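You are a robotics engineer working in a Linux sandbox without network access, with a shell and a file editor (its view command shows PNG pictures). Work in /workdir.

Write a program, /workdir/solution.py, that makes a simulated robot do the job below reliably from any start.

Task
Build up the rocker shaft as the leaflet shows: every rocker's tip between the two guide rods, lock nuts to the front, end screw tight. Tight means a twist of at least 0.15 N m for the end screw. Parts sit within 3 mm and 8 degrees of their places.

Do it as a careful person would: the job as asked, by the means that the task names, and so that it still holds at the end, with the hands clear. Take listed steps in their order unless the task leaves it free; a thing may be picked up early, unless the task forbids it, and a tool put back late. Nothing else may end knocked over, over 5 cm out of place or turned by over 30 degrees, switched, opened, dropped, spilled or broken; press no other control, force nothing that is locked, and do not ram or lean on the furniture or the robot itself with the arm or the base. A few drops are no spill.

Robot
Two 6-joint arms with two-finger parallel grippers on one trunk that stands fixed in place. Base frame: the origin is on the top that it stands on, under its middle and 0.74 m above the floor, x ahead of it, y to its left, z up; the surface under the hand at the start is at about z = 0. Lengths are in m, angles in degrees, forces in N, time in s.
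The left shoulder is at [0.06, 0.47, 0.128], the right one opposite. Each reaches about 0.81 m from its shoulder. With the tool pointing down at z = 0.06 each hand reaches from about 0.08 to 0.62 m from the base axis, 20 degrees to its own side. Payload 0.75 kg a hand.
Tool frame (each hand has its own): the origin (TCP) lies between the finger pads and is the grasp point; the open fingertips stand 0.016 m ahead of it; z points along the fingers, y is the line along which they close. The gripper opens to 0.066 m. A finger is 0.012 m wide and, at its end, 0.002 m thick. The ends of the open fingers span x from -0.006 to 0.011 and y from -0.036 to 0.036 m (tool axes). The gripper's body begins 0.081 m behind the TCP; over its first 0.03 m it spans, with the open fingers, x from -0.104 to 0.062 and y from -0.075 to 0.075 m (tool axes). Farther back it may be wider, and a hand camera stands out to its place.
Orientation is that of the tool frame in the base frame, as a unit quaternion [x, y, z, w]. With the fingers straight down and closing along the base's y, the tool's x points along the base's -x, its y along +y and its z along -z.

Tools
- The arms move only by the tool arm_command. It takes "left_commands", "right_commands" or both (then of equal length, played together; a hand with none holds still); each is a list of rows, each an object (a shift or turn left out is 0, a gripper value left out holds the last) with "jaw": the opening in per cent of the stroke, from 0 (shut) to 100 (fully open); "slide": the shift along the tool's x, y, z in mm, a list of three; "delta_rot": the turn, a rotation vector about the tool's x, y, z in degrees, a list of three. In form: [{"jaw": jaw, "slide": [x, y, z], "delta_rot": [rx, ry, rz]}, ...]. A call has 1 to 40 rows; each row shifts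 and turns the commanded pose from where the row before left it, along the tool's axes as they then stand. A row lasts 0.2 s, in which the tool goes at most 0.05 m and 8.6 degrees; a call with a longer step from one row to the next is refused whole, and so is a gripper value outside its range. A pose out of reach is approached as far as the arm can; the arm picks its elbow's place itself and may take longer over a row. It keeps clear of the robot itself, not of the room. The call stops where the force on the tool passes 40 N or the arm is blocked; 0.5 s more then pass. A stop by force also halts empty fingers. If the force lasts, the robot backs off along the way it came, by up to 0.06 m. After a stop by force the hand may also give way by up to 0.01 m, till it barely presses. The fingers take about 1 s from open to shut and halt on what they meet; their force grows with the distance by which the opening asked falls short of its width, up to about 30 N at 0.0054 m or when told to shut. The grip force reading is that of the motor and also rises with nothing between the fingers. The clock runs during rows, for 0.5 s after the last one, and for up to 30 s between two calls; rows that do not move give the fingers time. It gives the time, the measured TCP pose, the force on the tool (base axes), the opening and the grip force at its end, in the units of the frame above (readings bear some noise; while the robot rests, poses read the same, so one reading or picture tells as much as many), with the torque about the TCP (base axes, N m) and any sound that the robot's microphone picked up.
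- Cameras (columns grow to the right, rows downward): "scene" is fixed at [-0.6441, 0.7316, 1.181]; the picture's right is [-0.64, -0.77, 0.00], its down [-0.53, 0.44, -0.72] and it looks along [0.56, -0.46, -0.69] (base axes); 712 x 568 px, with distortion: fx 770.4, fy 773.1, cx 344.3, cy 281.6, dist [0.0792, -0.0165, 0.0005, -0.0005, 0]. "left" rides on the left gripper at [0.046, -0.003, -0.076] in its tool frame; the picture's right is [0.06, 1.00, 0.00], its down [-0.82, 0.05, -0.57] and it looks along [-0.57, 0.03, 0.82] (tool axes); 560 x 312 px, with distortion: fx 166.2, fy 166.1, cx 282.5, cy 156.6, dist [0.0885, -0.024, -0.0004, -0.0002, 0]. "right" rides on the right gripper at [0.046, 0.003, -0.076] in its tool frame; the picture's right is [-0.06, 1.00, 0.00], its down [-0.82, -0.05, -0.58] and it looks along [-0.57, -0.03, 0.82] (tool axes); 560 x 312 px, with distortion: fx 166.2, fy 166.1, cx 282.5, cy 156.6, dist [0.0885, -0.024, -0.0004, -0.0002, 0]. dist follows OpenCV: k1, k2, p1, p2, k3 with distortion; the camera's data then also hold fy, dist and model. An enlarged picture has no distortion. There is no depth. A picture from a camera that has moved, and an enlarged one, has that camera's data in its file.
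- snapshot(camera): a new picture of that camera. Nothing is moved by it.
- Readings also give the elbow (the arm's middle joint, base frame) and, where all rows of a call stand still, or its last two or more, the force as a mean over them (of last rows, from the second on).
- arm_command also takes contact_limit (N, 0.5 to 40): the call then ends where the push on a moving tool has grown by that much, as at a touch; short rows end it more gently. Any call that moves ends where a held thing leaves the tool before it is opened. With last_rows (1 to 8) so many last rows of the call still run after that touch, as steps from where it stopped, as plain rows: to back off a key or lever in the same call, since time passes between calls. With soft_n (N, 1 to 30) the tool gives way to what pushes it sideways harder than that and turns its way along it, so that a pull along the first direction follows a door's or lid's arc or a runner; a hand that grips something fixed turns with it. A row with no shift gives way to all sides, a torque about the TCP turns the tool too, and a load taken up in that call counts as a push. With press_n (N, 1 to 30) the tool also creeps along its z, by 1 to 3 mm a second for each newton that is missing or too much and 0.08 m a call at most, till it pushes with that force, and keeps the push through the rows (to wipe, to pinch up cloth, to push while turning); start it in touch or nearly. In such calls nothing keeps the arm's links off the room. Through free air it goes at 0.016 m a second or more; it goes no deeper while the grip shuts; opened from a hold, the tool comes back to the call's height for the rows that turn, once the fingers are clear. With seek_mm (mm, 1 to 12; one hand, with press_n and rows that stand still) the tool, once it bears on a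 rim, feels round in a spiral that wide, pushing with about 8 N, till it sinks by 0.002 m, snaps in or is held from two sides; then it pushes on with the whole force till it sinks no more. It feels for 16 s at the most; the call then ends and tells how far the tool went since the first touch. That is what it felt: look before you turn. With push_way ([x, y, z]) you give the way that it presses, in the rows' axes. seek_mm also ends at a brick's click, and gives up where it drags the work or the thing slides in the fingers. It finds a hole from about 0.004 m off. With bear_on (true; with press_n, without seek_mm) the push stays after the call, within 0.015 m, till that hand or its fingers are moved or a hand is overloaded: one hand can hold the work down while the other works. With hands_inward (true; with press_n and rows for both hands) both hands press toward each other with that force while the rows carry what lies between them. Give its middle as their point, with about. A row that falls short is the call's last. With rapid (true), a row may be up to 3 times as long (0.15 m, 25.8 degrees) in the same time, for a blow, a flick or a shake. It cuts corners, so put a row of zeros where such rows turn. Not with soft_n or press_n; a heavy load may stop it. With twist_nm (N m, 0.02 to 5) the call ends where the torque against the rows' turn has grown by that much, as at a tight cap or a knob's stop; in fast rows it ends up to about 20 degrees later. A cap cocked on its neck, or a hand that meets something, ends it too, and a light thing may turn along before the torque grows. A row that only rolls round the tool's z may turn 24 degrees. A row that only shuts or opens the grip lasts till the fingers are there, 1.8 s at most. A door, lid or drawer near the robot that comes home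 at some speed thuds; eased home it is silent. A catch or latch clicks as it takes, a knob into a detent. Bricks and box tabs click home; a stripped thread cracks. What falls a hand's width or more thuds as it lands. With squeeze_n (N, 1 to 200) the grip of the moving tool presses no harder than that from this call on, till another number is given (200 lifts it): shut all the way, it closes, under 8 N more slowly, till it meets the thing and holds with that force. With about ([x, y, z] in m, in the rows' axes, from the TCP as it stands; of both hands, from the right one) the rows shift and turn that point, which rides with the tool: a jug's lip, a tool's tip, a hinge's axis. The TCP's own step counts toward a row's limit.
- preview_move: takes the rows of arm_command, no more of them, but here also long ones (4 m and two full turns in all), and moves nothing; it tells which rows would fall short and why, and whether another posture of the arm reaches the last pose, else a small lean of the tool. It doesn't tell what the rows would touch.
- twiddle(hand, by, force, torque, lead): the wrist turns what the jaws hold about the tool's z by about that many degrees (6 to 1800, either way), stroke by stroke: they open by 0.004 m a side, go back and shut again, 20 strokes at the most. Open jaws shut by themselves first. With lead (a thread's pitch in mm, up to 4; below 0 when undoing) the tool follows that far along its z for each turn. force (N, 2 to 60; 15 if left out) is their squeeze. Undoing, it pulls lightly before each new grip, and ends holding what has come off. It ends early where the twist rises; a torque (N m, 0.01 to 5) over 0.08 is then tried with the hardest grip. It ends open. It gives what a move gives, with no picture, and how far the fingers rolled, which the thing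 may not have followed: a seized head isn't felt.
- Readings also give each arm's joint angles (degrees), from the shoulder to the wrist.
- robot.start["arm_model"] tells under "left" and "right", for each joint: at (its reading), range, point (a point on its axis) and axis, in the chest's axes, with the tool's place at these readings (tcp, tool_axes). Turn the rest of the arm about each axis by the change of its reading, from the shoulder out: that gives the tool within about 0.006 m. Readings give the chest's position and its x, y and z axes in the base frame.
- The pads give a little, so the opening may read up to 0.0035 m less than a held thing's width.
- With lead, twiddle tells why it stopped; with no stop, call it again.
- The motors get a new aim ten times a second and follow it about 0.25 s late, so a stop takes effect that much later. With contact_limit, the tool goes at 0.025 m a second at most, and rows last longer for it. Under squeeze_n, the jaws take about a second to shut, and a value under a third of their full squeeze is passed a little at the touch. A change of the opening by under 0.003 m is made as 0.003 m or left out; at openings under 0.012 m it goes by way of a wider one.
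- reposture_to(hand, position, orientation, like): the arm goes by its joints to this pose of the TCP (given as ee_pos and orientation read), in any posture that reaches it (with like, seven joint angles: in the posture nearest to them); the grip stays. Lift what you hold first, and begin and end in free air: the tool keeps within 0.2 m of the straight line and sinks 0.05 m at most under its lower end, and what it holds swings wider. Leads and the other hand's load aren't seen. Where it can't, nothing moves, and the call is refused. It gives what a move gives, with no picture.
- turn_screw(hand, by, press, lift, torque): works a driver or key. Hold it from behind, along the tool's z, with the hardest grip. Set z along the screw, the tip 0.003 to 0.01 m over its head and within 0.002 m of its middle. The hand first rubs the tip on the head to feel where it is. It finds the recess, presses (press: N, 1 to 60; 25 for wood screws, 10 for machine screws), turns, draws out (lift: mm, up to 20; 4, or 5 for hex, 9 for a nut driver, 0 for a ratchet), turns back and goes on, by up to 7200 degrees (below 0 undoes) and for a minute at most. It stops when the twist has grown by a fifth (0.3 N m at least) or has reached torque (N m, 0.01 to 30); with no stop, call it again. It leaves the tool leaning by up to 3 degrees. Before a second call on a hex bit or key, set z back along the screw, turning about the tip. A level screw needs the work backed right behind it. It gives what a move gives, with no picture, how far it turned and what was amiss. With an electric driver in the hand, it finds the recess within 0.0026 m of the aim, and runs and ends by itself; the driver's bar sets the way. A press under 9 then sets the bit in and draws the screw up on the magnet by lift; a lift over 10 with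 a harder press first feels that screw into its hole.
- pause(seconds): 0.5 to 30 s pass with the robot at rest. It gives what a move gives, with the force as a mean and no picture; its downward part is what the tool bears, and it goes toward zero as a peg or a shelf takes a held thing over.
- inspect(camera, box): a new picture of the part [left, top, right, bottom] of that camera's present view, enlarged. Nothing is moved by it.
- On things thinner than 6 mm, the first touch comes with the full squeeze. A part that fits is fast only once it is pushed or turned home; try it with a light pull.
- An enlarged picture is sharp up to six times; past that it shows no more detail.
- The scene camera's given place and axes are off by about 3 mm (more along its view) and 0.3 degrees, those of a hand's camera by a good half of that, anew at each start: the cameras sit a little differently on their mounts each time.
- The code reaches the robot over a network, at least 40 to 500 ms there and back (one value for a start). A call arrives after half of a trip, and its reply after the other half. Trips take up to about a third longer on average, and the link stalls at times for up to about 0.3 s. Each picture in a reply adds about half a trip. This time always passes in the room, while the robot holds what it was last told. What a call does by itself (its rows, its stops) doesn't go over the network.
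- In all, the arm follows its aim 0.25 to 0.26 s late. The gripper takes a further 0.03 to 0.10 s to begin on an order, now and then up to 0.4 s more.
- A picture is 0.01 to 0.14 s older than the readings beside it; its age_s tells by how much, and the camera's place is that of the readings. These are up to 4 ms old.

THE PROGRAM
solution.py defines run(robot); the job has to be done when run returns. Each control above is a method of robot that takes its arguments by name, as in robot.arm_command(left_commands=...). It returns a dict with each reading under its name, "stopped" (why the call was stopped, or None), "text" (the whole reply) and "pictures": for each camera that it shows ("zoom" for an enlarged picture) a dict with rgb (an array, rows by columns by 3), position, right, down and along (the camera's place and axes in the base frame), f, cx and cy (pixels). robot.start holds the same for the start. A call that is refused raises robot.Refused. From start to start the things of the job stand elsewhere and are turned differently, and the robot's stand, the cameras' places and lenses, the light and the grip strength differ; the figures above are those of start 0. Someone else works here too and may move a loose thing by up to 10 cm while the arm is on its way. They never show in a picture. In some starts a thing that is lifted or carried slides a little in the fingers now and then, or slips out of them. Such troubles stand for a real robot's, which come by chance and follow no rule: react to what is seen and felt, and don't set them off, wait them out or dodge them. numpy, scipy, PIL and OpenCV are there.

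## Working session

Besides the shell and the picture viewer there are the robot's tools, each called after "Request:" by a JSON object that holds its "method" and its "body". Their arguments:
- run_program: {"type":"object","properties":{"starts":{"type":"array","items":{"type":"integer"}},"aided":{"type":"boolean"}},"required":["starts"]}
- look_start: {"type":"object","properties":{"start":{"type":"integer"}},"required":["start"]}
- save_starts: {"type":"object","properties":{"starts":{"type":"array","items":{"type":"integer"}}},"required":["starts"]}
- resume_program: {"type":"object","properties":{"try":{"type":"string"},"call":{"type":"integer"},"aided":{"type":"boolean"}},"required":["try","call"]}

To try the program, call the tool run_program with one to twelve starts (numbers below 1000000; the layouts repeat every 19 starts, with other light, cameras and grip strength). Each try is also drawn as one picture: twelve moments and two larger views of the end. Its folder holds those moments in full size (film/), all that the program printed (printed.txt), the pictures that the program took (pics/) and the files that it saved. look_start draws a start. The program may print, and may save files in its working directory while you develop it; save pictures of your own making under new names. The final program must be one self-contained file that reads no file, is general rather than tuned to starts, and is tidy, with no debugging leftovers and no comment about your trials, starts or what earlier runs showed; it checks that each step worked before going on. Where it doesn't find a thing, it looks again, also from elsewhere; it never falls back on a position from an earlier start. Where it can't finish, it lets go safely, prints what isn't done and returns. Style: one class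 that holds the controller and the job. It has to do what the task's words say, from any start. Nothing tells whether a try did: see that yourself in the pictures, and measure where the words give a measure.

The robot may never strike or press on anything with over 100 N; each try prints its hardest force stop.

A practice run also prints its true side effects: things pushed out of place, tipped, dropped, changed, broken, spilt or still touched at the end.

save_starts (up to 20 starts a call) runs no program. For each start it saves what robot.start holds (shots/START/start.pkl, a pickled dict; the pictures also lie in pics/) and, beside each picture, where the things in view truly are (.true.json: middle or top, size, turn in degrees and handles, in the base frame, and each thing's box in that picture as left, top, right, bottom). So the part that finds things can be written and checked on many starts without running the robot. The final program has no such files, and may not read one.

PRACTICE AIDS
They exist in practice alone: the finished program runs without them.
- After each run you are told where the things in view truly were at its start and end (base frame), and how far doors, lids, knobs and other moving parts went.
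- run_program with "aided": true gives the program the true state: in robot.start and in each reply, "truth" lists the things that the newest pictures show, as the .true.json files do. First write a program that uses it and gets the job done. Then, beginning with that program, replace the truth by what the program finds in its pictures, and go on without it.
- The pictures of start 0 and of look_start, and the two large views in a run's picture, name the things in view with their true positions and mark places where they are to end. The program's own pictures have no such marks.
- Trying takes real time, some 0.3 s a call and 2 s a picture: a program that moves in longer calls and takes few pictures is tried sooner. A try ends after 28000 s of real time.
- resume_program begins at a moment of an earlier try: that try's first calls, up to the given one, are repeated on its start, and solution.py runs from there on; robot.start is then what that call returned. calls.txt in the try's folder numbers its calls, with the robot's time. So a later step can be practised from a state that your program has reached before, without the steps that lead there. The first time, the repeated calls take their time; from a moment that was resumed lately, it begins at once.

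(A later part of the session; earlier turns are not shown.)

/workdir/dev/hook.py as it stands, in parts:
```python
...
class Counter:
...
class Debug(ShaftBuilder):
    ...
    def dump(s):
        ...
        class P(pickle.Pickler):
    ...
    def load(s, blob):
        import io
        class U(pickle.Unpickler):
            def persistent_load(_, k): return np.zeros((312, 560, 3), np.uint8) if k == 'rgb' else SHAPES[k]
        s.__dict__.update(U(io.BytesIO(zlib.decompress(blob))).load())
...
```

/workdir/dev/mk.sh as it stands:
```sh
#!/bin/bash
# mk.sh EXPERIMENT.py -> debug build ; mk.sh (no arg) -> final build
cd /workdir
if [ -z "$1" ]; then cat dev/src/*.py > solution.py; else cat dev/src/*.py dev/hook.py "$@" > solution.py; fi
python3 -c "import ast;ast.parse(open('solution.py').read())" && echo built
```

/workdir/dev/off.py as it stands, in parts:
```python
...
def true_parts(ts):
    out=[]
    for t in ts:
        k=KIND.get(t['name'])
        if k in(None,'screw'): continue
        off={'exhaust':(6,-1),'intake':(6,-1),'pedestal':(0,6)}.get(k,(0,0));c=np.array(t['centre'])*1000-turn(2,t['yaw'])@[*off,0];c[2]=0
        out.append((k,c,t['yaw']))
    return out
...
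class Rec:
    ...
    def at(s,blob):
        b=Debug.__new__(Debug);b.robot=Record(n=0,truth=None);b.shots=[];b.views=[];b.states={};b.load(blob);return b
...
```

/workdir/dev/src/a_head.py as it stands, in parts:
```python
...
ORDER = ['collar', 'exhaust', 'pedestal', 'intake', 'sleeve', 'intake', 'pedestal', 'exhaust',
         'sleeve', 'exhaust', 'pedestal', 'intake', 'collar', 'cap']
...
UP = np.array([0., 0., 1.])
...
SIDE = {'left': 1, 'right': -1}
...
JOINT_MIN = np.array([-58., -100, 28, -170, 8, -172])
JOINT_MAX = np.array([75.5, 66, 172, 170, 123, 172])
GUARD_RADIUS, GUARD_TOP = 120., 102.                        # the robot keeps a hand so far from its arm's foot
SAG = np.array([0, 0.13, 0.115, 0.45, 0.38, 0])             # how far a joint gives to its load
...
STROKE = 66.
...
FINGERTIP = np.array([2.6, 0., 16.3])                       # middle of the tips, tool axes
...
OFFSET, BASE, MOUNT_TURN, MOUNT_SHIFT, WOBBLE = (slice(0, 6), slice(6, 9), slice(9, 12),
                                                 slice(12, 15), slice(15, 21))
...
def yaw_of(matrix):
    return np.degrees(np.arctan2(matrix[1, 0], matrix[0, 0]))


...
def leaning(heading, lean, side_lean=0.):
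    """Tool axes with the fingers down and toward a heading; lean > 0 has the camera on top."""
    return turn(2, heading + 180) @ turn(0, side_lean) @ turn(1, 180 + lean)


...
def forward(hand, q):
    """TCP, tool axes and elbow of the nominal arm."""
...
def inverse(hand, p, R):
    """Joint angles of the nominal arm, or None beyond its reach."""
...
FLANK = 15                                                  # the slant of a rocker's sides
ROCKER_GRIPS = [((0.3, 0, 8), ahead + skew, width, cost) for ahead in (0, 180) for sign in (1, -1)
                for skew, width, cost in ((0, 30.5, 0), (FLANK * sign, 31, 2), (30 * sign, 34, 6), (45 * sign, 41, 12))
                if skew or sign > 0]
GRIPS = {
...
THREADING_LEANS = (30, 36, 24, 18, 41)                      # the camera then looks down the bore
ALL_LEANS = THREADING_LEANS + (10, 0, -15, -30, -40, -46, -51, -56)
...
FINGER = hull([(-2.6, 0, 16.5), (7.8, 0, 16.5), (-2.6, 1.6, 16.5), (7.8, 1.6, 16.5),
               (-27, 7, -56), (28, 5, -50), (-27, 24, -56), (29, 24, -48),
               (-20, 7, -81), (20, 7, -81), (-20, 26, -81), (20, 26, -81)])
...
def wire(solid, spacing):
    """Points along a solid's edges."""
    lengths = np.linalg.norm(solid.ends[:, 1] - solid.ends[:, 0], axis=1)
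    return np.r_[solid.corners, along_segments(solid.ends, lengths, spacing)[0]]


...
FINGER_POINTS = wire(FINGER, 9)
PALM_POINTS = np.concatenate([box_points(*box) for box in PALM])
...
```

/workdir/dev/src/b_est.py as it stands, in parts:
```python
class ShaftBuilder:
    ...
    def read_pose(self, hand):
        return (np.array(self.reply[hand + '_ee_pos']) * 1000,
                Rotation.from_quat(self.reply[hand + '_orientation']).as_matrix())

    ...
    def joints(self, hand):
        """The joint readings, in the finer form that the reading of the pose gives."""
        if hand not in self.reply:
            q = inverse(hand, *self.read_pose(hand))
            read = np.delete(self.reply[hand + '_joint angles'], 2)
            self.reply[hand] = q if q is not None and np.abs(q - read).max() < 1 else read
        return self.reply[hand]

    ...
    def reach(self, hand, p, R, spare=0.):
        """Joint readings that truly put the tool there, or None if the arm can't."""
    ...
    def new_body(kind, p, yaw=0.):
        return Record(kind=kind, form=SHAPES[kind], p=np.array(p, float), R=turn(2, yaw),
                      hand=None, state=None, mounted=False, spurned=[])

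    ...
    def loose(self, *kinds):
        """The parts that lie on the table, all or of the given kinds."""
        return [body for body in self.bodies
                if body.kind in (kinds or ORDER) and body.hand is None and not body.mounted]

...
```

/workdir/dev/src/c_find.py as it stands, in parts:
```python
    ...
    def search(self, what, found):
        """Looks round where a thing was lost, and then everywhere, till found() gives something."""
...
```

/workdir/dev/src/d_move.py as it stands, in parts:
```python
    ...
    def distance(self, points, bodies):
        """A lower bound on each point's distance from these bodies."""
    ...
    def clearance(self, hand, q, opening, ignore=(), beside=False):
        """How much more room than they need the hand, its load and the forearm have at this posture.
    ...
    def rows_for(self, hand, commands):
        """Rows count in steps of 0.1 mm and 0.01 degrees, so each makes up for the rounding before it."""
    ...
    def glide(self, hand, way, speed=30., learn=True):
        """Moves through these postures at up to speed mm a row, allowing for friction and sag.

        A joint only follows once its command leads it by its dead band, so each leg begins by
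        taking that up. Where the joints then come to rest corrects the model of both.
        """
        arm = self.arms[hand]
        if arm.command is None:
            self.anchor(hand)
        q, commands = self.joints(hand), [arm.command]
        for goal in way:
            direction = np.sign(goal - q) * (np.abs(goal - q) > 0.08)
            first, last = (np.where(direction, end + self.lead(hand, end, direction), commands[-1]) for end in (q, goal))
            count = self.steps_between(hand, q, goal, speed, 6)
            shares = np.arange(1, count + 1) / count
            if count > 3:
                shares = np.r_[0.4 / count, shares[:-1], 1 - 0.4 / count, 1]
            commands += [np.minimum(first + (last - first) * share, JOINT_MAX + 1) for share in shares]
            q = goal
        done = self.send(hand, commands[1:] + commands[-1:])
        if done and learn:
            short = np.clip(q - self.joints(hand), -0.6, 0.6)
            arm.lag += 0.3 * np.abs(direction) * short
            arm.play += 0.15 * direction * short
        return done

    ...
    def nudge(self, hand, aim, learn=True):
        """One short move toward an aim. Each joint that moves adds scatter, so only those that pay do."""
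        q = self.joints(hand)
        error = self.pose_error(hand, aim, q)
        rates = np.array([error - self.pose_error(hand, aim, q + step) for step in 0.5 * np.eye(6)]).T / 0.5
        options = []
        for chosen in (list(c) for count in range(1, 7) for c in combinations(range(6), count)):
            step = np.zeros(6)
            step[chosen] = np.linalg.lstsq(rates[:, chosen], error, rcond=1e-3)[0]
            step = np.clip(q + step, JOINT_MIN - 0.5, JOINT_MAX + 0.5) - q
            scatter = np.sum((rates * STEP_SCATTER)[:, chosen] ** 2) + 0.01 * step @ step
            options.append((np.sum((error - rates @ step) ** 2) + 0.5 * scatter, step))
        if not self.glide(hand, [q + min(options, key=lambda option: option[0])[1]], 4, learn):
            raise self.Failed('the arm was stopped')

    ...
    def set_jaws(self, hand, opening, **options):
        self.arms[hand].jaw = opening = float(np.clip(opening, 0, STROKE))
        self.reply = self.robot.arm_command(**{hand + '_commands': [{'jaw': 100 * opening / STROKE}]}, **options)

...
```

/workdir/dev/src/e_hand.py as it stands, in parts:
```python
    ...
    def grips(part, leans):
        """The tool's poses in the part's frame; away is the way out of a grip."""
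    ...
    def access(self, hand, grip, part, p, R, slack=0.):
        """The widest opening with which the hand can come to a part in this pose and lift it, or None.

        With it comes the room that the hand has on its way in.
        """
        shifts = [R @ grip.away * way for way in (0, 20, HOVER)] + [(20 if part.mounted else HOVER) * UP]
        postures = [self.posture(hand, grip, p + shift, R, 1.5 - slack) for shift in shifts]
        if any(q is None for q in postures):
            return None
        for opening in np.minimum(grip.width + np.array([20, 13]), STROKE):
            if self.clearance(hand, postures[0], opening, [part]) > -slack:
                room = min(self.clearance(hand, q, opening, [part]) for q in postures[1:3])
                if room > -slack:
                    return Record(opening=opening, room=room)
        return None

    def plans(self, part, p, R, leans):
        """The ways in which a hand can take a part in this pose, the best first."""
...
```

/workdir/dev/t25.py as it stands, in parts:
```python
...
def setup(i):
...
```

```bash
cd /workdir/dev; cat > t31.py <<'E'
from t25 import *
import off
for i,kind in [(int(a.split(':')[0]),a.split(':')[1]) for a in sys.argv[1:]]:
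  b=setup(i)
  for x in b.loose(kind):
    pl=list(islice(b.plans(x,x.p,x.R,ALL_LEANS),3))
    print(i,kind,x.p[:2].round(),round(yaw_of(x.R)),'r sh',round(np.hypot(x.p[0]-60,abs(x.p[1])-470)),[(p.hand[0],round(p.cost),round(np.degrees(np.arcsin(p.grip.R[2,0]))),round(yaw_of(p.grip.R))) for p in pl])
    if not pl:
      b.bodies=[o for o in b.bodies if o is x or o.kind not in ORDER];out=[]
      for hand in SIDE:
        for g in b.grips(x,ALL_LEANS):
          q=inverse(hand,x.p+x.R@g.p,x.R@g.R)
          if q is not None:
            m=np.minimum(q-JOINT_MIN,JOINT_MAX-q).min()
            if m>-3: out.append((min(m,b.clearance(hand,q,g.width+13,[x])),hand,round(g.width),'lean',round(np.degrees(np.arcsin(g.R[2,0]))),'head',round(yaw_of(g.R)),q,round(m,1),round(b.clearance(hand,q,g.width+13,[x]),1)))
      for o in sorted(out,key=lambda o:-o[0])[:8]: print('    ',*o[1:])
      b=setup(i)
E
python3 t31.py 4:exhaust 1:exhaust 18:pedestal 2:exhaust 6:exhaust 8:exhaust 10:exhaust 11:exhaust; grep PICK ../runs/033_start4/printed.txt | grep exh;  grep PICK ../runs/033_start1/printed.txt | grep exh
```

```text
4 exhaust [ 20. 253.] -86 r sh 221 []
     left 41 lean -56 head 45 [  74.45   23.43  121.78   27.25   86.3  -161.63] 1.0 3.6
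     left 41 lean -51 head 45 [  75.53   19.9   123.83   26.37   82.61 -160.24] -0.0 3.6
     left 41 lean -46 head 45 [  76.79   16.39  125.92   25.39   78.88 -158.63] -1.3 3.7
     left 41 lean 41 head -135 [ 77.84  13.88 127.45  24.05  74.86  22.84] -2.3 3.7
     left 41 lean -40 head 135 [  67.17  -17.27  165.8    74.68   36.74 -128.44] 6.2 -21.1
     left 41 lean -46 head 135 [  59.9   -12.69  167.9    83.32   43.25 -144.63] 4.1 -27.3
     left 34 lean -46 head 150 [  71.93  -20.56  174.05  106.95   31.54 -143.6 ] -2.1 -27.8
     left 41 lean 30 head -45 [ 77.03 -20.14 161.95  53.03  30.41  81.14] -1.5 -31.1
4 exhaust [203. 266.] -93 r sh 249 [('l', 0, 30, 180), ('l', 0, 24, 180), ('l', 0, 36, 180)]
4 exhaust [325. 260.] -119 r sh 338 [('l', 1, 30, 180), ('l', 1, 24, 180), ('l', 1, 36, 180)]
1 exhaust [201. 331.] -76 r sh 198 [('l', 0, 30, 180), ('l', 0, 24, 180), ('l', 0, 36, 180)]
1 exhaust [202. 205.] -74 r sh 301 [('l', 3, 24, 0), ('l', 3, 18, 0), ('l', 4, 24, -15)]
18 pedestal [-19. -85.] -81 r sh 393 []
     right 45 lean -56 head 65 [  72.59   24.23  119.51   67.27   63.97 -138.86] 2.9 -2.6
     right 48 lean -56 head 45 [  76.07   17.62  132.74   89.57   50.2  -143.38] -0.6 -3.5
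     right 45 lean -51 head 65 [  74.44   21.91  119.4    63.42   60.34 -133.99] 1.1 -3.5
     right 48 lean -51 head 45 [  78.1    15.38  131.61   83.82   45.53 -135.81] -2.6 -3.8
     right 46 lean -56 head 55 [  74.29   20.81  126.36   77.64   56.62 -140.3 ] 1.2 -4.5
     right 46 lean -51 head 55 [  76.26   18.56  125.71   72.9    52.61 -134.09] -0.8 -4.7
     right 45 lean -46 head 65 [  76.48   19.88  119.06   58.95   57.02 -128.54] -1.0 -5.2
     right 46 lean -46 head 55 [  78.41   16.68  124.78   67.21   49.09 -127.02] -2.9 -5.4
18 pedestal [  93. -194.] -92 r sh 278 [('r', 2, 30, -90), ('r', 2, 24, -90), ('r', 2, 36, -90)]
18 pedestal [ 162. -199.] -96 r sh 289 [('r', 1, 30, -90), ('r', 1, 18, 0), ('r', 2, 24, -90)]
2 exhaust [ 93. 138.] -112 r sh 333 [('l', 3, 30, 0), ('l', 4, 30, -15), ('l', 4, 36, 0)]
2 exhaust [150. 288.] -53 r sh 203 [('l', 0, 30, 180), ('l', 0, 24, 180), ('l', 0, 36, 180)]
2 exhaust [316. 292.] -105 r sh 312 [('l', 0, 30, 180), ('l', 1, 24, 180), ('l', 1, 36, 180)]
6 exhaust [140. 318.] -122 r sh 172 [('l', 7, 24, -150), ('l', 7, 10, -165), ('l', 7, 30, -150)]
6 exhaust [216. 280.] -101 r sh 246 [('l', 0, 30, 180), ('l', 1, 24, 180), ('l', 1, 36, 180)]
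6 exhaust [313. 333.] -103 r sh 288 [('l', 0, 30, 180), ('l', 1, 24, 180), ('l', 1, 36, 180)]
8 exhaust [ 29. 191.] -122 r sh 281 [('l', 6, 36, -15), ('l', 7, 41, -15), ('l', 8, 36, -30)]
8 exhaust [ 94. 302.] -88 r sh 171 [('l', 6, 30, -150), ('l', 6, 36, -150), ('l', 7, 24, -150)]
8 exhaust [185. 335.] -120 r sh 184 [('l', 1, 24, 180), ('l', 1, 30, 180), ('l', 2, 18, 180)]
10 exhaust [ 76. 244.] -121 r sh 227 [('l', 5, 18, -15), ('l', 7, 24, -15), ('l', 7, 30, -30)]
10 exhaust [170. 356.] -74 r sh 159 [('l', 0, 30, 180), ('l', 0, 36, 180), ('l', 0, 24, 180)]
10 exhaust [297. 354.] -127 r sh 264 [('l', 1, 30, 0), ('l', 1, 24, 0), ('l', 1, 30, 180)]
11 exhaust [-18. 193.] -99 r sh 288 [('l', 25, -51, 135)]
11 exhaust [ 60. 278.] -55 r sh 192 [('l', 3, 30, -165), ('l', 3, 36, -165), ('l', 3, 41, -165)]
11 exhaust [203. 363.] -62 r sh 179 [('l', 0, 30, 180), ('l', 0, 24, 180), ('l', 0, 36, 180)]
[76 t=137 v34] PICK exhaust [205.13 266.53] yaw -93 left cost 2.2 50.5 lean 24 head -0 [ 37.42 -11.29 151.16  39.01  33.34  94.24]
[320 t=552 v105] PICK exhaust [326.65 261.44] yaw -119 left cost 0.6 50.5 lean 30 head 180 [ 54.81  17.97 113.21 -29.63  67.38 -45.66]
[340 t=592 v111] PICK exhaust [294.03 175.92] yaw -65 left cost 2.2 50.5 lean 24 head -0 [ 47.42   4.76 131.02  18.78  23.39 148.21]
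[397 t=693 v128] PICK exhaust [ 22.76 257.32] yaw -86 left cost 20.7 61.0 lean -40 head 135 [  65.25  -17.35  165.28   72.83   39.07 -126.34]
[410 t=722 v131] PICK exhaust [ 22.49 257.63] yaw -86 left cost 20.8 61.0 lean -40 head 135 [  65.56  -17.79  165.62   73.3    38.75 -125.96]
[412 t=723 v132] PICK exhaust [ 22.07 257.75] yaw -115 left cost 8.6 54.0 lean 30 head -30 [ 71.24 -15.46 157.59  49.02  40.57  69.47]
[76 t=133 v35] PICK exhaust [205.96 207.9 ] yaw -73 left cost 2.7 50.5 lean 24 head -0 [ 54.92  -8.29 146.87  24.13  20.37 142.05]
[337 t=564 v107] PICK exhaust [201.08 334.8 ] yaw -75 left cost 4.7 51.0 lean 24 head -15 [ 17.79 -20.48 158.43  39.01  40.89  78.83]
[424 t=697 v129] PICK exhaust [ 10.07 260.72] yaw -65 left cost 14.0 61.0 lean 41 head -135 [ 71.29   7.49 137.01  35.81  68.26  28.71]
[436 t=720 v132] PICK exhaust [  9.75 260.53] yaw -65 left cost 14.0 61.0 lean 41 head -135 [ 71.48   7.51 137.03  36.11  68.01  28.65]
[438 t=722 v133] PICK exhaust [  1.91 263.5 ] yaw -30 left cost 4.2 51.0 lean 41 head -165 [ 71.47   5.62 139.98  39.08  65.72  30.2 ]
[455 t=750 v139] PICK exhaust [295.74 225.3 ] yaw -89 left cost 1.7 50.5 lean 24 head -0 [ 33.25   3.17 133.12  38.29  35.43  95.04]
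```

```bash
cd /workdir/dev; cat > t32.py <<'E'
from t25 import *
b=setup(18);x=min(b.loose('pedestal'),key=lambda x:x.p[0]);hand='right'
out=[]
for g in b.grips(x,(-46,-51,-56,-58,41,45)):
    q=inverse(hand,x.p+x.R@g.p,x.R@g.R)
    if q is None or q[0]>76 or q[2]>172 or q[4]>123 or abs(q[5])>172: continue
    bodies=b.bodies;c={}
    for o in [None]+bodies:
        if o is x: continue
        b.bodies=[o] if o else [];v=b.clearance(hand,q,g.width+13,[x])
        if v<c.get('table',99): c[o.kind if o else 'table']=round(v,1)
    b.bodies=bodies
    print(round(g.width),'lean',round(np.degrees(np.arcsin(g.R[2,0]))),'head',round(yaw_of(g.R)),q.round(1),c)
print([(o.kind,o.p[:2].round()) for o in b.bodies if np.linalg.norm(o.p-x.p)<200])
# openings needed by skewed rocker grips
r=b.new_body('exhaust',(0,0,0));fine=wire(FINGER,2)
for px in (0.3,12,25):
  for heading in (30,45,60,70,-45,-60,-70,135,120,110,-135,-120,-110):
    row=[]
    for lean in (30,45,-30,-45):
        R=leaning(heading,lean);slant=np.sin(np.radians(lean));p=np.array([px,0,8])-R@(FINGERTIP-[3*slant,0,0]);need=[]
        for sign in (1,-1):
            need.append(next(w for w in range(60,0,-1) if b.distance(p+((fine+[0,w,0])*[1,sign,1])@R.T,[r]).min()<0))
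        row.append(tuple(need))
    print(px,heading,row)
E
python3 t32.py
```

```text
38 lean -56 head 90 [  75.3   33.4  101.2   50.2   81.1 -138.7] {'table': np.float64(5.6), 'trunk': np.float64(-16.0), 'jig': np.float64(-25.6)}
38 lean -58 head 90 [  74.8   34.4  100.7   51.3   82.5 -139.6] {'table': np.float64(5.6), 'trunk': np.float64(-15.7), 'jig': np.float64(-25.2)}
48 lean -58 head 45 [  75.3   18.6  133.1   91.5   52.2 -146.1] {'table': np.float64(5.6), 'trunk': np.float64(-3.3), 'pedestal': np.float64(2.7)}
46 lean -56 head 55 [  74.3   20.8  126.4   77.6   56.6 -140.3] {'table': np.float64(5.6), 'trunk': np.float64(-4.5)}
46 lean -58 head 55 [  73.6   21.8  126.5   79.3   58.3 -142.6] {'table': np.float64(5.6), 'trunk': np.float64(-4.5)}
45 lean -51 head 65 [  74.4   21.9  119.4   63.4   60.3 -134. ] {'table': np.float64(5.6), 'trunk': np.float64(-3.5)}
45 lean -56 head 65 [  72.6   24.2  119.5   67.3   64.  -138.9] {'table': np.float64(5.6), 'trunk': np.float64(-2.6)}
45 lean -58 head 65 [  71.9   25.2  119.5   68.7   65.5 -140.6] {'table': np.float64(5.6), 'trunk': np.float64(-2.4)}
43 lean -51 head 75 [  74.8   25.5  112.6   56.2   67.4 -134.4] {'table': np.float64(5.6), 'trunk': np.float64(-9.1)}
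43 lean -56 head 75 [  73.1   27.9  112.2   59.5   70.8 -138.2] {'table': np.float64(5.6), 'trunk': np.float64(-7.1), 'jig': np.float64(3.9)}
43 lean -58 head 75 [  72.5   28.9  112.    60.7   72.3 -139.6] {'table': np.float64(5.6), 'trunk': np.float64(-6.4), 'jig': np.float64(2.7)}
40 lean -51 head 85 [  75.8   29.1  105.6   50.    74.3 -135.5] {'table': np.float64(5.6), 'trunk': np.float64(-14.5), 'jig': np.float64(-9.9)}
40 lean -56 head 85 [  74.3   31.6  104.7   53.    77.8 -138.3] {'table': np.float64(5.6), 'trunk': np.float64(-13.2), 'jig': np.float64(-10.2)}
40 lean -58 head 85 [  73.7   32.6  104.4   54.1   79.2 -139.4] {'table': np.float64(5.6), 'trunk': np.float64(-12.7), 'jig': np.float64(-9.4)}
40 lean -56 head 95 [  75.9   35.4   97.2   47.3   84.8 -139.3] {'table': np.float64(5.6), 'trunk': np.float64(-19.1), 'jig': np.float64(-40.8)}
40 lean -58 head 95 [  75.4   36.4   96.7   48.3   86.2 -140. ] {'table': np.float64(5.6), 'trunk': np.float64(-19.3), 'jig': np.float64(-40.6)}
[('trunk', array([0., 0.])), ('jig', array([152.,   8.])), ('pedestal', array([-19., -85.])), ('sleeve', array([  16., -259.])), ('pedestal', array([  93., -194.]))]
0.3 30 [(17, 17), (17, 25), (18, 17), (20, 17)]
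0.3 45 [(21, 30), (21, 30), (25, 27), (28, 25)]
0.3 60 [(28, 32), (27, 32), (35, 32), (37, 32)]
0.3 70 [(36, 32), (35, 32), (41, 32), (41, 32)]
0.3 -45 [(32, 21), (32, 21), (29, 25), (28, 28)]
0.3 -60 [(33, 28), (33, 27), (33, 35), (33, 37)]
0.3 -70 [(33, 36), (32, 35), (32, 41), (32, 41)]
0.3 135 [(24, 29), (28, 28), (21, 31), (21, 32)]
0.3 120 [(34, 33), (37, 33), (28, 33), (27, 33)]
0.3 110 [(40, 32), (40, 33), (36, 33), (35, 32)]
0.3 -135 [(27, 24), (25, 28), (30, 21), (30, 21)]
0.3 -120 [(32, 34), (32, 37), (32, 28), (32, 27)]
0.3 -110 [(32, 40), (32, 40), (32, 36), (32, 35)]
12 30 [(14, 21), (14, 22), (15, 20), (17, 20)]
12 45 [(18, 27), (17, 35), (21, 24), (22, 24)]
12 60 [(24, 42), (23, 42), (27, 40), (28, 37)]
12 70 [(29, 43), (29, 43), (30, 43), (30, 43)]
12 -45 [(27, 18), (38, 17), (24, 21), (24, 22)]
12 -60 [(43, 24), (43, 23), (43, 27), (41, 28)]
12 -70 [(44, 29), (44, 29), (43, 30), (44, 30)]
12 135 [(21, 24), (22, 24), (18, 27), (17, 37)]
12 120 [(27, 43), (27, 41), (24, 43), (23, 43)]
12 110 [(30, 44), (30, 44), (29, 44), (29, 44)]
12 -135 [(24, 21), (24, 22), (27, 18), (34, 17)]
12 -120 [(40, 27), (37, 27), (42, 24), (42, 23)]
12 -110 [(43, 30), (43, 30), (43, 29), (43, 29)]
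25 30 [(11, 23), (11, 26), (11, 19), (11, 18)]
25 45 [(14, 31), (14, 35), (14, 27), (14, 26)]
25 60 [(17, 46), (16, 53), (17, 36), (17, 36)]
25 70 [(18, 55), (18, 55), (18, 55), (18, 55)]
25 -45 [(31, 14), (35, 14), (27, 14), (26, 14)]
25 -60 [(50, 17), (54, 16), (36, 17), (36, 17)]
25 -70 [(56, 18), (56, 18), (56, 18), (56, 18)]
25 135 [(14, 27), (14, 26), (14, 31), (14, 34)]
25 120 [(17, 36), (17, 36), (17, 51), (16, 54)]
25 110 [(18, 56), (18, 56), (18, 56), (18, 56)]
25 -135 [(27, 14), (26, 14), (31, 14), (34, 14)]
25 -120 [(36, 17), (36, 17), (47, 17), (53, 16)]
25 -110 [(55, 18), (55, 18), (55, 18), (55, 18)]
```

```bash
cd /workdir/dev; cat > t33.py <<'E'
from off import *
out=[]
for st in range(12):
    r=Rec(f'033_start{st}');n=sorted(r.states)[min(6,len(r.states)-1)];b=r.at(r.states[n])
    T={}
    for s in r.shots[:24]:
        for x in true_parts(s['truth']): T[tuple(x[1].round())]=x
    A=np.array([(x.p[:2],min(T.values(),key=lambda t:np.linalg.norm(t[1]-x.p))[1][:2]) for x in b.loose()])
    A=A[np.linalg.norm(A[:,0]-A[:,1],axis=1)<20]
    M=cv2.estimateAffinePartial2D(A[:,1],A[:,0],method=cv2.LMEDS)[0]
    out.append(({h:b.arms[h].cal for h in SIDE},M))
    print(st,M[:,2],np.degrees(M[1,0]).round(2),[np.r_[b.arms[h].cal[OFFSET],b.arms[h].cal[BASE]].round(1) for h in SIDE])
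    J=[(c[3][h+'_joint angles'][0]) for c in r.calls for h in SIDE if h+'_joint angles' in c[3]];print('    max J1',max(J))
pickle.dump(out,open('cals.pkl','wb'))
E
python3 t33.py; grep -h "reach\|clear of" ../runs/033_start*/printed.txt | cut -c1-330 | sed 's/[0-9]\+/N/g' | sort | uniq -c | sort -rn | head -5
```

```text
     25    [N arm_command]  left hand out of reach, approached as far as the arm can: row N (row N: the arm would meet the robot's body; short by N.N m and N.N degrees)Traceback (most recent call last):
  File "/workdir/dev/t33.py", line 10, in <module>
    M=cv2.estimateAffinePartial2D(A[:,1],A[:,0],method=cv2.LMEDS)[0]
      ~~~~~~~~~~~~~~~~~~~~~~~~~~~^^^^^^^^^^^^^^^^^^^^^^^^^^^^^^^^
cv2.error: OpenCV(4.12.0) /io/opencv/modules/calib3d/src/ptsetreg.cpp:1108: error: (-215:Assertion failed) count >= 0 && to.checkVector(2) == count in function 'estimateAffinePartial2D'
```

```bash
cd /workdir/dev; sed -i 's/A\[:,1\],A\[:,0\],method/A[:,1].copy(),A[:,0].copy(),method/' t33.py; python3 t33.py; grep -n -i "joint 1\|preview" -r lib.py p*.py | head; grep -h -i -m3 "would meet\|joint" ../runs/00[1-6]*/printed.txt | cut -c1-250 | head -20
```

```text
0 [0.45 3.75] -0.07 [array([ 0.4,  0.1,  0.1, -0.7, -1.1,  1.5, -2.9,  1.2,  2.2]), array([-0.9, -0.2,  0.4,  2.8,  0.6, -0.4,  4.1,  2.1,  0.1])]
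    max J1 74.5
1 [4.42 2.69] 0.39 [array([ 0.4,  0.1,  0.3, -2. , -0.8,  0.5, -0.6,  0.7, -1.8]), array([-0.1,  0. ,  0.2,  2.1, -1.2,  2.2,  5.6,  0.6,  1.2])]
    max J1 75.0
2 [ 1.67 -2.42] -0.51 [array([-0.6, -0.1, -0.1,  2.8,  0.2, -0.2,  3.1, -0.6,  1.2]), array([ 0.6,  0.1,  0.2, -3. , -0.6, -1. , -3.7,  0.1,  2.2])]
    max J1 73.2
3 [0.25 3.61] -0.41 [array([ 1.1,  0.1, -0.1, -1.9, -1. , -1. , -0.7,  0.3, -0.2]), array([-0.3, -0.8,  0.2,  0.7,  0.5, -1.3, -0.6,  3.1,  0.5])]
    max J1 74.0
4 [0.84 4.12] -0.31 [array([ 0.2,  0.2, -0.1,  0.2, -1.4, -2. , -2.7,  4.5, -1.5]), array([-1.1, -0.6,  0.5,  3.1,  0.7,  1.1,  3.4, -0.7,  2.9])]
    max J1 73.4
5 [3.14 3.63] 0.2 [array([-0.3,  0.1, -0.1,  0. ,  0.1, -0.4, -0.7,  2.9, -1.6]), array([-0.6,  0.1, -0.5,  3.3, -0.6,  0.5,  0.6,  0.9, -1.3])]
    max J1 75.4
6 [-4.48  3.99] -0.01 [array([ 1.5, -0.6,  0.5, -4.1,  0.9, -0.7,  0.8, -0.6,  0.4]), array([ 0.1, -0.4,  0.5,  0.3,  0.2, -1. , -2.1,  3.7,  1.2])]
    max J1 72.2
7 [ 4.89 -3.11] 0.1 [array([-0.9, -0.3, -0.1,  2.9,  1. ,  1.4,  6.2, -1.6, -1.7]), array([ 0.5,  0.1, -0.1, -0.5, -3.2,  1.2, -5.3, -3.3, -0. ])]
    max J1 72.8
8 [ 0.4  -0.73] -0.14 [array([ 0.4, -0.2,  0. , -1.2, -0.4,  1. , -1.4, -3. , -3.2]), array([ 0.3, -0.2,  0.4, -0.6, -0.7, -1.8,  0.2, -0.5,  2. ])]
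    max J1 72.1
9 [-6.01 -1.43] 0.03 [array([-0.3, -0.5, -0. ,  1.3,  1.6,  4.8,  0.9,  0.2, -0.5]), array([-0.6, -0.2,  0.3,  2. ,  1.2,  2.3, -1.2, -1.7, -2.4])]
    max J1 72.2
10 [0.9 3.2] 0.11 [array([ 0.5,  0.5,  0.2, -2. ,  0.1,  0.1, -0.4, -0.1, -0.3]), array([-0.7,  0.1, -0.3,  3.1, -0.1, -0. ,  0.6,  1.3,  0.9])]
    max J1 72.6
11 [ 4.58 -5.57] -0.75 [array([-0.3, -0.2, -0. ,  3.6, -1.4, -0.2,  6.1, -4.2,  1.1]), array([ 1.4,  0.7,  0.5, -6.2, -0.6, -0.5, -1.3,  1.2,  0.1])]
    max J1 74.6
left_joint angles: [76.4, 5.3, 0.0, 63.4, 0.1, 112.9, 76.1]
left hand out of reach, approached as far as the arm can: row 12 (row 12: the arm would meet the robot's body; short by 0.016 m and 0.0 degrees)
right_joint angles: [-0.1, -19.1, 0.0, 91.1, 0.0, 109.1, -0.3]
0 0.01 ['0.12 the arm would meet the rob', '0.14 the arm would meet the rob', '0.16 the arm would meet the rob', '0.17 the arm would meet the rob']
0 0.15 ['0.12 the arm would meet the rob', '0.14 the arm would meet the rob', '0.16 the arm would meet the rob', '0.35 the arm is stretched; shor']
0 0.28 ['0.12 the arm would meet the rob', '0.14 the arm would meet the rob', '0.35 joint 5 at its end (1 is a', '0.35 joint 5 at its end (1 is a']
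left 0.25 0.05 78 [0.112  0.2255 0.05  ] left the arm would meet the robot's body; short by 0.01 m and 1.0 degrees; no clear posture reaches the last pose from here; it does with the tool turned by [-3.0, 15.0, 0.0] degrees about the base ax
left 0.25 0.05 80 [0.1034 0.2238 0.05  ] left the arm would meet the robot's body; short by 0.024 m and 2.0 degrees; no clear posture reaches the last pose from here; it does with the tool turned by [-3.0, 15.0, 0.0] degrees about the base a
left 0.25 0.05 85 [0.0818 0.221  0.05  ] left the arm would meet the robot's body; short by 0.058 m and 6.0 degrees; no clear posture reaches the last pose from here; it does with the tool turned by [-1.0, 15.0, 0.0] degrees about the base a
left 1 -90 first 10 J1 60.0 n 21 last 39 the arm would meet the robot's body; short by 0.007 m and 2.
left 1 -45 first 18 J1 76.0 n 22 last 39 the arm would meet the robot's body; short by 0.004 m and 1.
left 1 -20 first 18 J1 76.0 n 22 last 39 the arm would meet the robot's body; short by 0.005 m and 1.
```

```bash
cd /workdir/dev; cat > e17.py <<'E'


def main(b):
    import re
    b.robot.loud = False
    def probe(hand, path):
        b.arms[hand].aimed = b.read_pose(hand)
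        t = b.robot.preview_move(**{hand + '_commands': b.rows_for(hand, path)})['text']
        m = re.search(r'rows? (\d+)', t.split('short')[0]) or re.search(r'row (\d+)', t)
        return (int(m[1]) - 1 if m else None), t
    first = True
    for hand in SIDE:
        q0 = b.joints(hand); out = []
        for q in ([70, 24, 119, 67, 64, -139], [70, 5, 140, 39, 65, 30], [70, -15, 160, 50, 40, 70], [70, -20, 90, 0, 100, 0], [70, 35, 100, 50, 82, -140]):
            q = np.array(q, float); mid = q.copy(); mid[:3] = 60, -10, 90
            path = [*np.linspace(q0, mid, 9)[1:], *np.linspace(mid, q - [10, 0, 0, 0, 0, 0], 4)[1:], *[q + [d, 0, 0, 0, 0, 0] for d in np.linspace(1, 8, 29)]]
            k, t = probe(hand, path)
            if first: print(t[:500]); first = False
            out.append(None if k is None else round(float(path[k][0]), 2))
        print(hand, out)
E
./mk.sh dev/e17.py
```

```text
built
```

Request:
{"method": "run_program", "body": {"starts": [18,4], "aided": true}}

```text
start 18: the program ran to its end; ended at 1 s after 10 calls; force stops 0; side effects: none; picture: runs/035_start18/film.png
truly, at the start (base frame, m): thrust collar middle [0.223, -0.099, 0.005], turned -67.0 degrees; exhaust rocker middle [0.025, 0.166, 0.008], turned -57.0 degrees; shaft pedestal middle [-0.013, -0.084, 0.01], turned -81.0 degrees; intake rocker middle [0.101, 0.134, 0.008], turned -89.0 degrees; spacer sleeve middle [0.016, -0.259, 0.01], turned -79.0 degrees; intake rocker middle [0.164, 0.146, 0.008], turned -91.0 degrees; shaft pedestal middle [0.099, -0.194, 0.01], turned -92.0 degrees; exhaust rocker middle [0.102, 0.285, 0.008], turned -93.0 degrees; spacer sleeve middle [0.297, -0.133, 0.01], turned -68.0 degrees; exhaust rocker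 middle [0.222, 0.293, 0.008], turned -66.0 degrees; shaft pedestal middle [0.168, -0.2, 0.01], turned -96.0 degrees; intake rocker middle [0.329, 0.025, 0.008], turned -130.0 degrees; thrust collar middle [0.247, -0.013, 0.005], turned -65.0 degrees; shaft end cap middle [0.336, -0.248, 0.006], turned -62.0 degrees; end screw middle [0.158, -0.325, 0.031], turned -115.0 degrees; hex key middle [0.221, -0.354, 0.048], turned -115.0 degrees
truly, at the end (base frame, m): thrust collar middle [0.223, -0.099, 0.005], turned -67.0 degrees; exhaust rocker middle [0.025, 0.166, 0.008], turned -57.0 degrees; shaft pedestal middle [-0.013, -0.084, 0.01], turned -81.0 degrees; intake rocker middle [0.101, 0.134, 0.008], turned -89.0 degrees; spacer sleeve middle [0.016, -0.259, 0.01], turned -79.0 degrees; intake rocker middle [0.164, 0.146, 0.008], turned -91.0 degrees; shaft pedestal middle [0.099, -0.194, 0.01], turned -92.0 degrees; exhaust rocker middle [0.102, 0.285, 0.008], turned -93.0 degrees; spacer sleeve middle [0.297, -0.133, 0.01], turned -68.0 degrees; exhaust rocker middle [0.222, 0.293, 0.008], turned -66.0 degrees; shaft pedestal middle [0.168, -0.2, 0.01], turned -96.0 degrees; intake rocker middle [0.329, 0.025, 0.008], turned -130.0 degrees; thrust collar middle [0.247, -0.013, 0.005], turned -65.0 degrees; shaft end cap middle [0.336, -0.248, 0.006], turned -62.0 degrees; end screw middle [0.158, -0.325, 0.031], turned -115.0 degrees; hex key middle [0.221, -0.354, 0.048], turned -115.0 degrees
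left hand would fall short: row 12, 13, 14, 15, 16, 17, 18, 19, 20, 21, 22, 23, 24, 25, 26, 27, 28, 29, 30, 31, 32, 33, 34, 35, 36, 37, 38, 39, 40 (row 12: the arm would meet the robot's body; short by 0.012 m and 2.0 degrees; no clear posture reaches the last pose from here)
left [71.0, 78.0, 60.0, 76.75, 71.0]
right [71.0, None, 60.0, 76.75, 71.0]

start 4: the program ran to its end; ended at 2 s after 10 calls; force stops 0; side effects: none; picture: runs/035_start4/film.png
truly, at the start (base frame, m): thrust collar middle [0.103, -0.089, 0.005], turned -122.0 degrees; exhaust rocker middle [0.019, 0.247, 0.008], turned -86.0 degrees; shaft pedestal middle [0.036, -0.175, 0.01], turned -72.0 degrees; intake rocker middle [0.094, 0.061, 0.008], turned -120.0 degrees; spacer sleeve middle [0.195, -0.185, 0.01], turned -100.0 degrees; intake rocker middle [0.19, 0.146, 0.008], turned -69.0 degrees; shaft pedestal middle [0.293, -0.112, 0.01], turned -73.0 degrees; exhaust rocker middle [0.202, 0.26, 0.008], turned -93.0 degrees; spacer sleeve middle [0.119, -0.288, 0.01], turned -60.0 degrees; exhaust rocker middle [0.321, 0.255, 0.008], turned -119.0 degrees; shaft pedestal middle [0.41, -0.081, 0.01], turned -68.0 degrees; intake rocker middle [0.281, 0.141, 0.008], turned -73.0 degrees; thrust collar middle [0.324, -0.019, 0.005], turned -89.0 degrees; shaft end cap middle [0.404, -0.142, 0.006], turned -83.0 degrees; end screw middle [0.214, -0.359, 0.031], turned -90.0 degrees; hex key middle [0.284, -0.36, 0.048], turned -90.0 degrees
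truly, at the end (base frame, m): thrust collar middle [0.103, -0.089, 0.005], turned -122.0 degrees; exhaust rocker middle [0.019, 0.247, 0.008], turned -86.0 degrees; shaft pedestal middle [0.036, -0.175, 0.01], turned -72.0 degrees; intake rocker middle [0.094, 0.061, 0.008], turned -120.0 degrees; spacer sleeve middle [0.195, -0.185, 0.01], turned -100.0 degrees; intake rocker middle [0.19, 0.146, 0.008], turned -69.0 degrees; shaft pedestal middle [0.293, -0.112, 0.01], turned -73.0 degrees; exhaust rocker middle [0.202, 0.26, 0.008], turned -93.0 degrees; spacer sleeve middle [0.119, -0.288, 0.01], turned -60.0 degrees; exhaust rocker middle [0.321, 0.255, 0.008], turned -119.0 degrees; shaft pedestal middle [0.41, -0.081, 0.01], turned -68.0 degrees; intake rocker middle [0.281, 0.141, 0.008], turned -73.0 degrees; thrust collar middle [0.324, -0.019, 0.005], turned -89.0 degrees; shaft end cap middle [0.404, -0.142, 0.006], turned -83.0 degrees; end screw middle [0.214, -0.359, 0.031], turned -90.0 degrees; hex key middle [0.284, -0.36, 0.048], turned -90.0 degrees
left hand would fall short: row 12, 13, 14, 15, 16, 17, 18, 19, 20, 21, 22, 23, 24, 25, 26, 27, 28, 29, 30, 31, 32, 33, 34, 35, 36, 37, 38, 39, 40 (row 12: the arm would meet the robot's body; short by 0.018 m and 3.0 degrees; no clear posture reaches the last pose from here)
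left [71.0, 78.0, 60.0, 77.25, 71.0]
right [71.0, 77.75, 60.0, 77.0, 71.0]
```

```bash
cd /workdir/dev; cat > e18.py <<'E'


def main(b):
    b.robot.loud = False
    JOINT_MAX[0] = 76.2
    rng = np.random.default_rng(1)
    out = []; t0 = time.time(); cases = []
    while len(cases) < 220:
        hand = 'left' if rng.random() < 0.3 else 'right'
        r, az = rng.uniform(55, 135), rng.uniform(0, 125)
        p = np.array([r * np.cos(np.radians(az)), SIDE[hand] * r * np.sin(np.radians(az)), 10.])
        lean = rng.choice([30, 41, 45, 20, -30, -40, -46, -51, -56, -56, -60])
        R = leaning(-SIDE[hand] * rng.uniform(90, 230) + 180 * (lean < 0), lean)
        qs = [b.reach(hand, p + z * UP - R @ FINGERTIP, R) for z in range(100, -1, -10)]
        if any(q is None for q in qs) or np.abs(np.diff(qs, axis=0)).max() > 15: continue
        c = b.clearance(hand, qs[-1], 66)
        if -25 < c and (c < 5 or rng.random() < 0.4): cases.append((hand, qs))
    for jaw in (66, 0):
        for hand in SIDE: b.set_jaws(hand, jaw)
        for hand, qs in cases:
            q0 = b.joints(hand); mid = qs[0].copy(); mid[:3] = 45, 0, 100; near = qs[0] - [20, 0, 0, 0, 0, 0]
            path = [*np.linspace(q0, mid, 13)[1:], *np.linspace(mid, near, 5)[1:], *np.linspace(near, qs[0], 5)[1:], *qs[1:]]
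            b.arms[hand].aimed = b.read_pose(hand)
            r = b.robot.preview_move(**{hand + '_commands': b.rows_for(hand, path)})
            out.append((hand, jaw, np.array(path), r['text']))
    pickle.dump(out, open('probe.pkl', 'wb')); print(time.time() - t0)
E
./mk.sh dev/e18.py; cat g1.py | head -30
```

```text
built
from off import *
import re,collections
D=[]
why=collections.Counter()
for f in glob.glob('/workdir/runs/034*/probe.pkl'):
    for hand,path,text in pickle.load(open(f,'rb')):
        bad=set()
        m=re.search(r'fall short: row ([\d, ]+) \(row (\d+): ([^;]*);',text)
        if m: bad={int(x)-1 for x in m.group(1).split(',')};why[m.group(3)]+=1
        first=min(bad) if bad else 99
        for k in range(12,len(path)):
            if k<=first: D.append((hand,path[k],k==first,k))
print(why,len(D),collections.Counter(k for h,q,b,k in D if b))
X=[];Y=[];Q=[]
for hand,q,bad,k in D:
    p,R,e=forward(hand,q);M=np.diag([1,SIDE[hand],1]);X.append((M@p,M@R@M,M@e));Y.append(bad);Q.append(q)
P=np.array([x[0] for x in X]);RR=np.array([x[1] for x in X]);E=np.array([x[2] for x in X]);Y=np.array(Y);Q=np.array(Q)
np.savez('/tmp/g.npz',P=P,R=RR,E=E,Y=Y,Q=Q)
W=P-RR[:,:,2]*WRIST_TO_TCP
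for i in np.where(Y)[0][:60]: print(D[i][0][0],D[i][3],Q[i].round(),'tcp',(P[i]-[60,470,0]).round(),'wrist',(W[i]-[60,470,0]).round(),'x',RR[i][:,0])
```

Request:
{"method": "run_program", "body": {"starts": [18], "aided": true}}

```text
start 18: the program ran to its end; ended at 51 s after 444 calls; force stops 0; side effects: none; picture: runs/036_start18/film.png
truly, at the start (base frame, m): thrust collar middle [0.223, -0.099, 0.005], turned -67.0 degrees; exhaust rocker middle [0.025, 0.166, 0.008], turned -57.0 degrees; shaft pedestal middle [-0.013, -0.084, 0.01], turned -81.0 degrees; intake rocker middle [0.101, 0.134, 0.008], turned -89.0 degrees; spacer sleeve middle [0.016, -0.259, 0.01], turned -79.0 degrees; intake rocker middle [0.164, 0.146, 0.008], turned -91.0 degrees; shaft pedestal middle [0.099, -0.194, 0.01], turned -92.0 degrees; exhaust rocker middle [0.102, 0.285, 0.008], turned -93.0 degrees; spacer sleeve middle [0.297, -0.133, 0.01], turned -68.0 degrees; exhaust rocker middle [0.222, 0.293, 0.008], turned -66.0 degrees; shaft pedestal middle [0.168, -0.2, 0.01], turned -96.0 degrees; intake rocker middle [0.329, 0.025, 0.008], turned -130.0 degrees; thrust collar middle [0.247, -0.013, 0.005], turned -65.0 degrees; shaft end cap middle [0.336, -0.248, 0.006], turned -62.0 degrees; end screw middle [0.158, -0.325, 0.031], turned -115.0 degrees; hex key middle [0.221, -0.354, 0.048], turned -115.0 degrees
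truly, at the end (base frame, m): thrust collar middle [0.223, -0.099, 0.005], turned -67.0 degrees; exhaust rocker middle [0.025, 0.166, 0.008], turned -57.0 degrees; shaft pedestal middle [-0.013, -0.084, 0.01], turned -81.0 degrees; intake rocker middle [0.101, 0.134, 0.008], turned -89.0 degrees; spacer sleeve middle [0.016, -0.259, 0.01], turned -79.0 degrees; intake rocker middle [0.164, 0.146, 0.008], turned -91.0 degrees; shaft pedestal middle [0.099, -0.194, 0.01], turned -92.0 degrees; exhaust rocker middle [0.102, 0.285, 0.008], turned -93.0 degrees; spacer sleeve middle [0.297, -0.133, 0.01], turned -68.0 degrees; exhaust rocker middle [0.222, 0.293, 0.008], turned -66.0 degrees; shaft pedestal middle [0.168, -0.2, 0.01], turned -96.0 degrees; intake rocker middle [0.329, 0.025, 0.008], turned -130.0 degrees; thrust collar middle [0.247, -0.013, 0.005], turned -65.0 degrees; shaft end cap middle [0.336, -0.248, 0.006], turned -62.0 degrees; end screw middle [0.158, -0.325, 0.031], turned -115.0 degrees; hex key middle [0.221, -0.354, 0.048], turned -115.0 degrees
[1 t=1 v0]  jaws 66 F=[-1.6, 1.6, -2.4] T=[-0.13, -0.06, 0.03] w=66.0 g=0.0
[2 t=2 v0]  jaws 66 F=[-2.7, 0.5, -2.1] T=[0.01, -0.1, 0.0] w=66.0 g=0.0
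[223 t=26 v0]  jaws 0 F=[1.5, -1.1, 1.6] T=[-0.1, 0.01, -0.02] w=0.0 g=25.5
[224 t=28 v0]  jaws 0 F=[-2.3, -0.1, -1.9] T=[-0.03, -0.09, -0.01] w=0.0 g=25.0
164.053804397583
```

```bash
cd /workdir/dev; cat > g7.py <<'E'
from off import *
import re,collections
D={66:[],0:[]};firsts={66:[],0:[]}
for hand,jaw,path,text in pickle.load(open('/workdir/runs/036_start18/probe.pkl','rb')):
    m=re.search(r'fall short: row ([\d, ]+) \(row (\d+): ([^;]*);',text)
    first=int(m.group(2))-1 if m else 99;firsts[jaw].append(first)
    for k in range(17,len(path)):
        if k<=first: D[jaw].append((hand,path[k],k==first))
print(collections.Counter(firsts[66]),np.mean(np.array(firsts[66])==firsts[0]))
for jaw in D:
  Y=np.array([d[2] for d in D[jaw]]);Q=np.array([d[1] for d in D[jaw]]);PR=[forward(h,q)[:2] for h,q,_ in D[jaw]];P=np.array([x[0] for x in PR]);R=np.array([x[1] for x in PR])
  np.savez(f'/tmp/h{jaw}.npz',P=P,R=R,Y=Y,Q=Q)
  print(jaw,len(Y),Y.sum())
  for op in (0,30,66):
    f=FINGER_POINTS+[0,op/2,0];loc=np.r_[f,f*[1,-1,1],PALM_POINTS];W=P[:,None]+loc@R.transpose(0,2,1)
    best=[]
    for x0 in (-20,-10,0,10):
      for z0 in (20,40,60,80,200):
        for r0 in range(40,90,3):
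            m=np.maximum(np.hypot(W[...,0]-x0,W[...,1])-r0,W[...,2]-z0).min(1);best.append(((Y&(m>0)).sum()+(~Y&(m<0)).sum()*.3,x0,z0,r0,(Y&(m>0)).sum(),(~Y&(m<0)).sum()))
    print('  op',op,[tuple(int(v) for v in x) for x in sorted(best)[:4]])
E
python3 g7.py
```

```text
Counter({99: 192, 26: 14, 25: 10, 27: 2, 22: 1, 28: 1}) 0.8727272727272727
66 2766 28
  op 0 [(24, -20, 60, 76, 17, 25), (27, -20, 80, 70, 27, 0), (27, 10, 60, 43, 27, 1), (27, -10, 60, 64, 25, 8)]
  op 30 [(16, -20, 60, 70, 11, 19), (18, -10, 60, 64, 8, 34), (18, -20, 60, 73, 7, 38), (20, -20, 60, 67, 18, 8)]
  op 66 [(12, -20, 60, 67, 3, 32), (13, -10, 60, 58, 5, 28), (14, -10, 60, 61, 1, 44), (14, 0, 60, 49, 8, 22)]
0 2860 0
  op 0 [(0, -20, 20, 40, 0, 0), (0, -20, 20, 43, 0, 0), (0, -20, 20, 46, 0, 0), (0, -20, 20, 49, 0, 0)]
  op 30 [(0, -20, 20, 40, 0, 0), (0, -20, 20, 43, 0, 0), (0, -20, 20, 46, 0, 0), (0, -20, 20, 49, 0, 0)]
  op 66 [(0, -20, 20, 40, 0, 2), (0, -20, 20, 43, 0, 2), (0, -10, 20, 40, 0, 3), (1, -20, 20, 46, 0, 4)]
```

```bash
cd /workdir/dev; python3 - <<'E'
def sub(f,a,b,n=1):
    s=open('src/'+f).read(); assert s.count(a)>=1,(f,a); assert n!=1 or s.count(a)==1,(f,a,s.count(a)); open('src/'+f,'w').write(s.replace(a,b))
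sub('a_head.py','JOINT_MAX = np.array([75.5,','JOINT_MAX = np.array([76.2,')
sub('a_head.py','GUARD_RADIUS, GUARD_TOP = 120., 102.','GUARD_RADIUS, GUARD_TOP = 112., 94. ')
sub('d_move.py','JOINT_MAX + 1) for share','JOINT_MAX + 0.5) for share')
sub('d_move.py','JOINT_MIN - 0.5, JOINT_MAX + 0.5) - q','JOINT_MIN - 0.2, JOINT_MAX + 0.2) - q')
sub('a_head.py','''ROCKER_GRIPS = [((0.3, 0, 8), ahead + skew, width, cost) for ahead in (0, 180) for sign in (1, -1)
                for skew, width, cost in ((0, 30.5, 0), (FLANK * sign, 31, 2), (30 * sign, 34, 6), (45 * sign, 41, 12))
                if skew or sign > 0]''','''ROCKER_GRIPS = [((-back, back * sign, 8), ahead + skew * sign, width, cost) for ahead in (0, 180) for sign in (1, -1)
                for skew, back, width, cost in ((0, 0, 30.5, 0), (FLANK, 0, 31, 2), (30, 1, 36, 6), (45, 2, 46, 12))
                if skew or sign > 0]''')
sub('e_hand.py','''np.array([20, 13]), STROKE):''','''np.array([20, 13, 8]), STROKE):''')
sub('e_hand.py','''                room = min(self.clearance(hand, q, opening, [part]) for q in postures[1:3])
                if room > -slack:
                    return Record(opening=opening, room=room)''','''                room = min(self.clearance(hand, q, opening, [part]) for q in postures[1:3])
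                if room > -slack:
                    return Record(opening=opening, room=min(room, opening - grip.width - 3))''')
E
cat > t34.py <<'E'
# how often is there no plan for a part, over the real calibrations
from t25 import *
cals=pickle.load(open('cals.pkl','rb'))
for i in map(int,sys.argv[1:]):
    b=setup(i);P={id(x):x.p.copy() for x in b.bodies};res={}
    hard=[x for x in b.loose() if not (p:=next(b.plans(x,x.p,x.R,THREADING_LEANS),None)) or p.cost>5]
    for cal,M in cals:
        for h in SIDE: b.arms[h].cal=cal[h]
        for x in b.bodies[1:]: x.p=np.r_[M@np.r_[P[id(x)][:2],1],P[id(x)][2]]
        for x in hard:
            p=next(b.plans(x,x.p,x.R,ALL_LEANS),None);res.setdefault((x.kind,*P[id(x)][:2].round().astype(int).tolist()),[]).append(round(p.cost) if p else '-')
    for k,v in res.items():
        if '-' in v or max(v)>12: print(i,k,*v,flush=True)
E
(python3 t34.py 0 2 4 6 8 10 12 14 16 18 > /tmp/a.txt 2>&1 &  python3 t34.py 1 3 5 7 9 11 13 15 17 > /tmp/b.txt 2>&1; wait); cat /tmp/a.txt /tmp/b.txt
```

```text
0 ('exhaust', 27, 167) 24 24 27 20 23 24 24 27 24 29 24 27
4 ('exhaust', 20, 253) 22 22 25 21 22 24 22 - 22 - 22 24
6 ('intake', 71, 123) 11 11 13 11 11 12 13 13 11 15 11 12
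18 ('exhaust', 23, 172) 14 14 16 13 14 14 14 19 14 19 14 15
18 ('pedestal', -19, -85) - - 30 - - - - 28 32 - - 28
1 ('collar', 105, 4) 13 13 8 13 13 13 13 7 13 13 13 5
3 ('intake', 52, 114) 15 15 20 15 15 16 16 20 16 22 16 19
5 ('exhaust', 51, 213) 14 14 14 13 14 14 15 14 14 15 14 14
5 ('intake', 78, 96) 15 15 16 15 15 16 16 20 15 21 16 16
11 ('exhaust', -18, 193) 25 25 25 25 25 25 26 - 25 - 25 25
13 ('pedestal', -81, 80) - - - - - - - - - - - -
15 ('intake', 84, 76) 15 15 15 15 15 15 15 15 15 16 15 15
```

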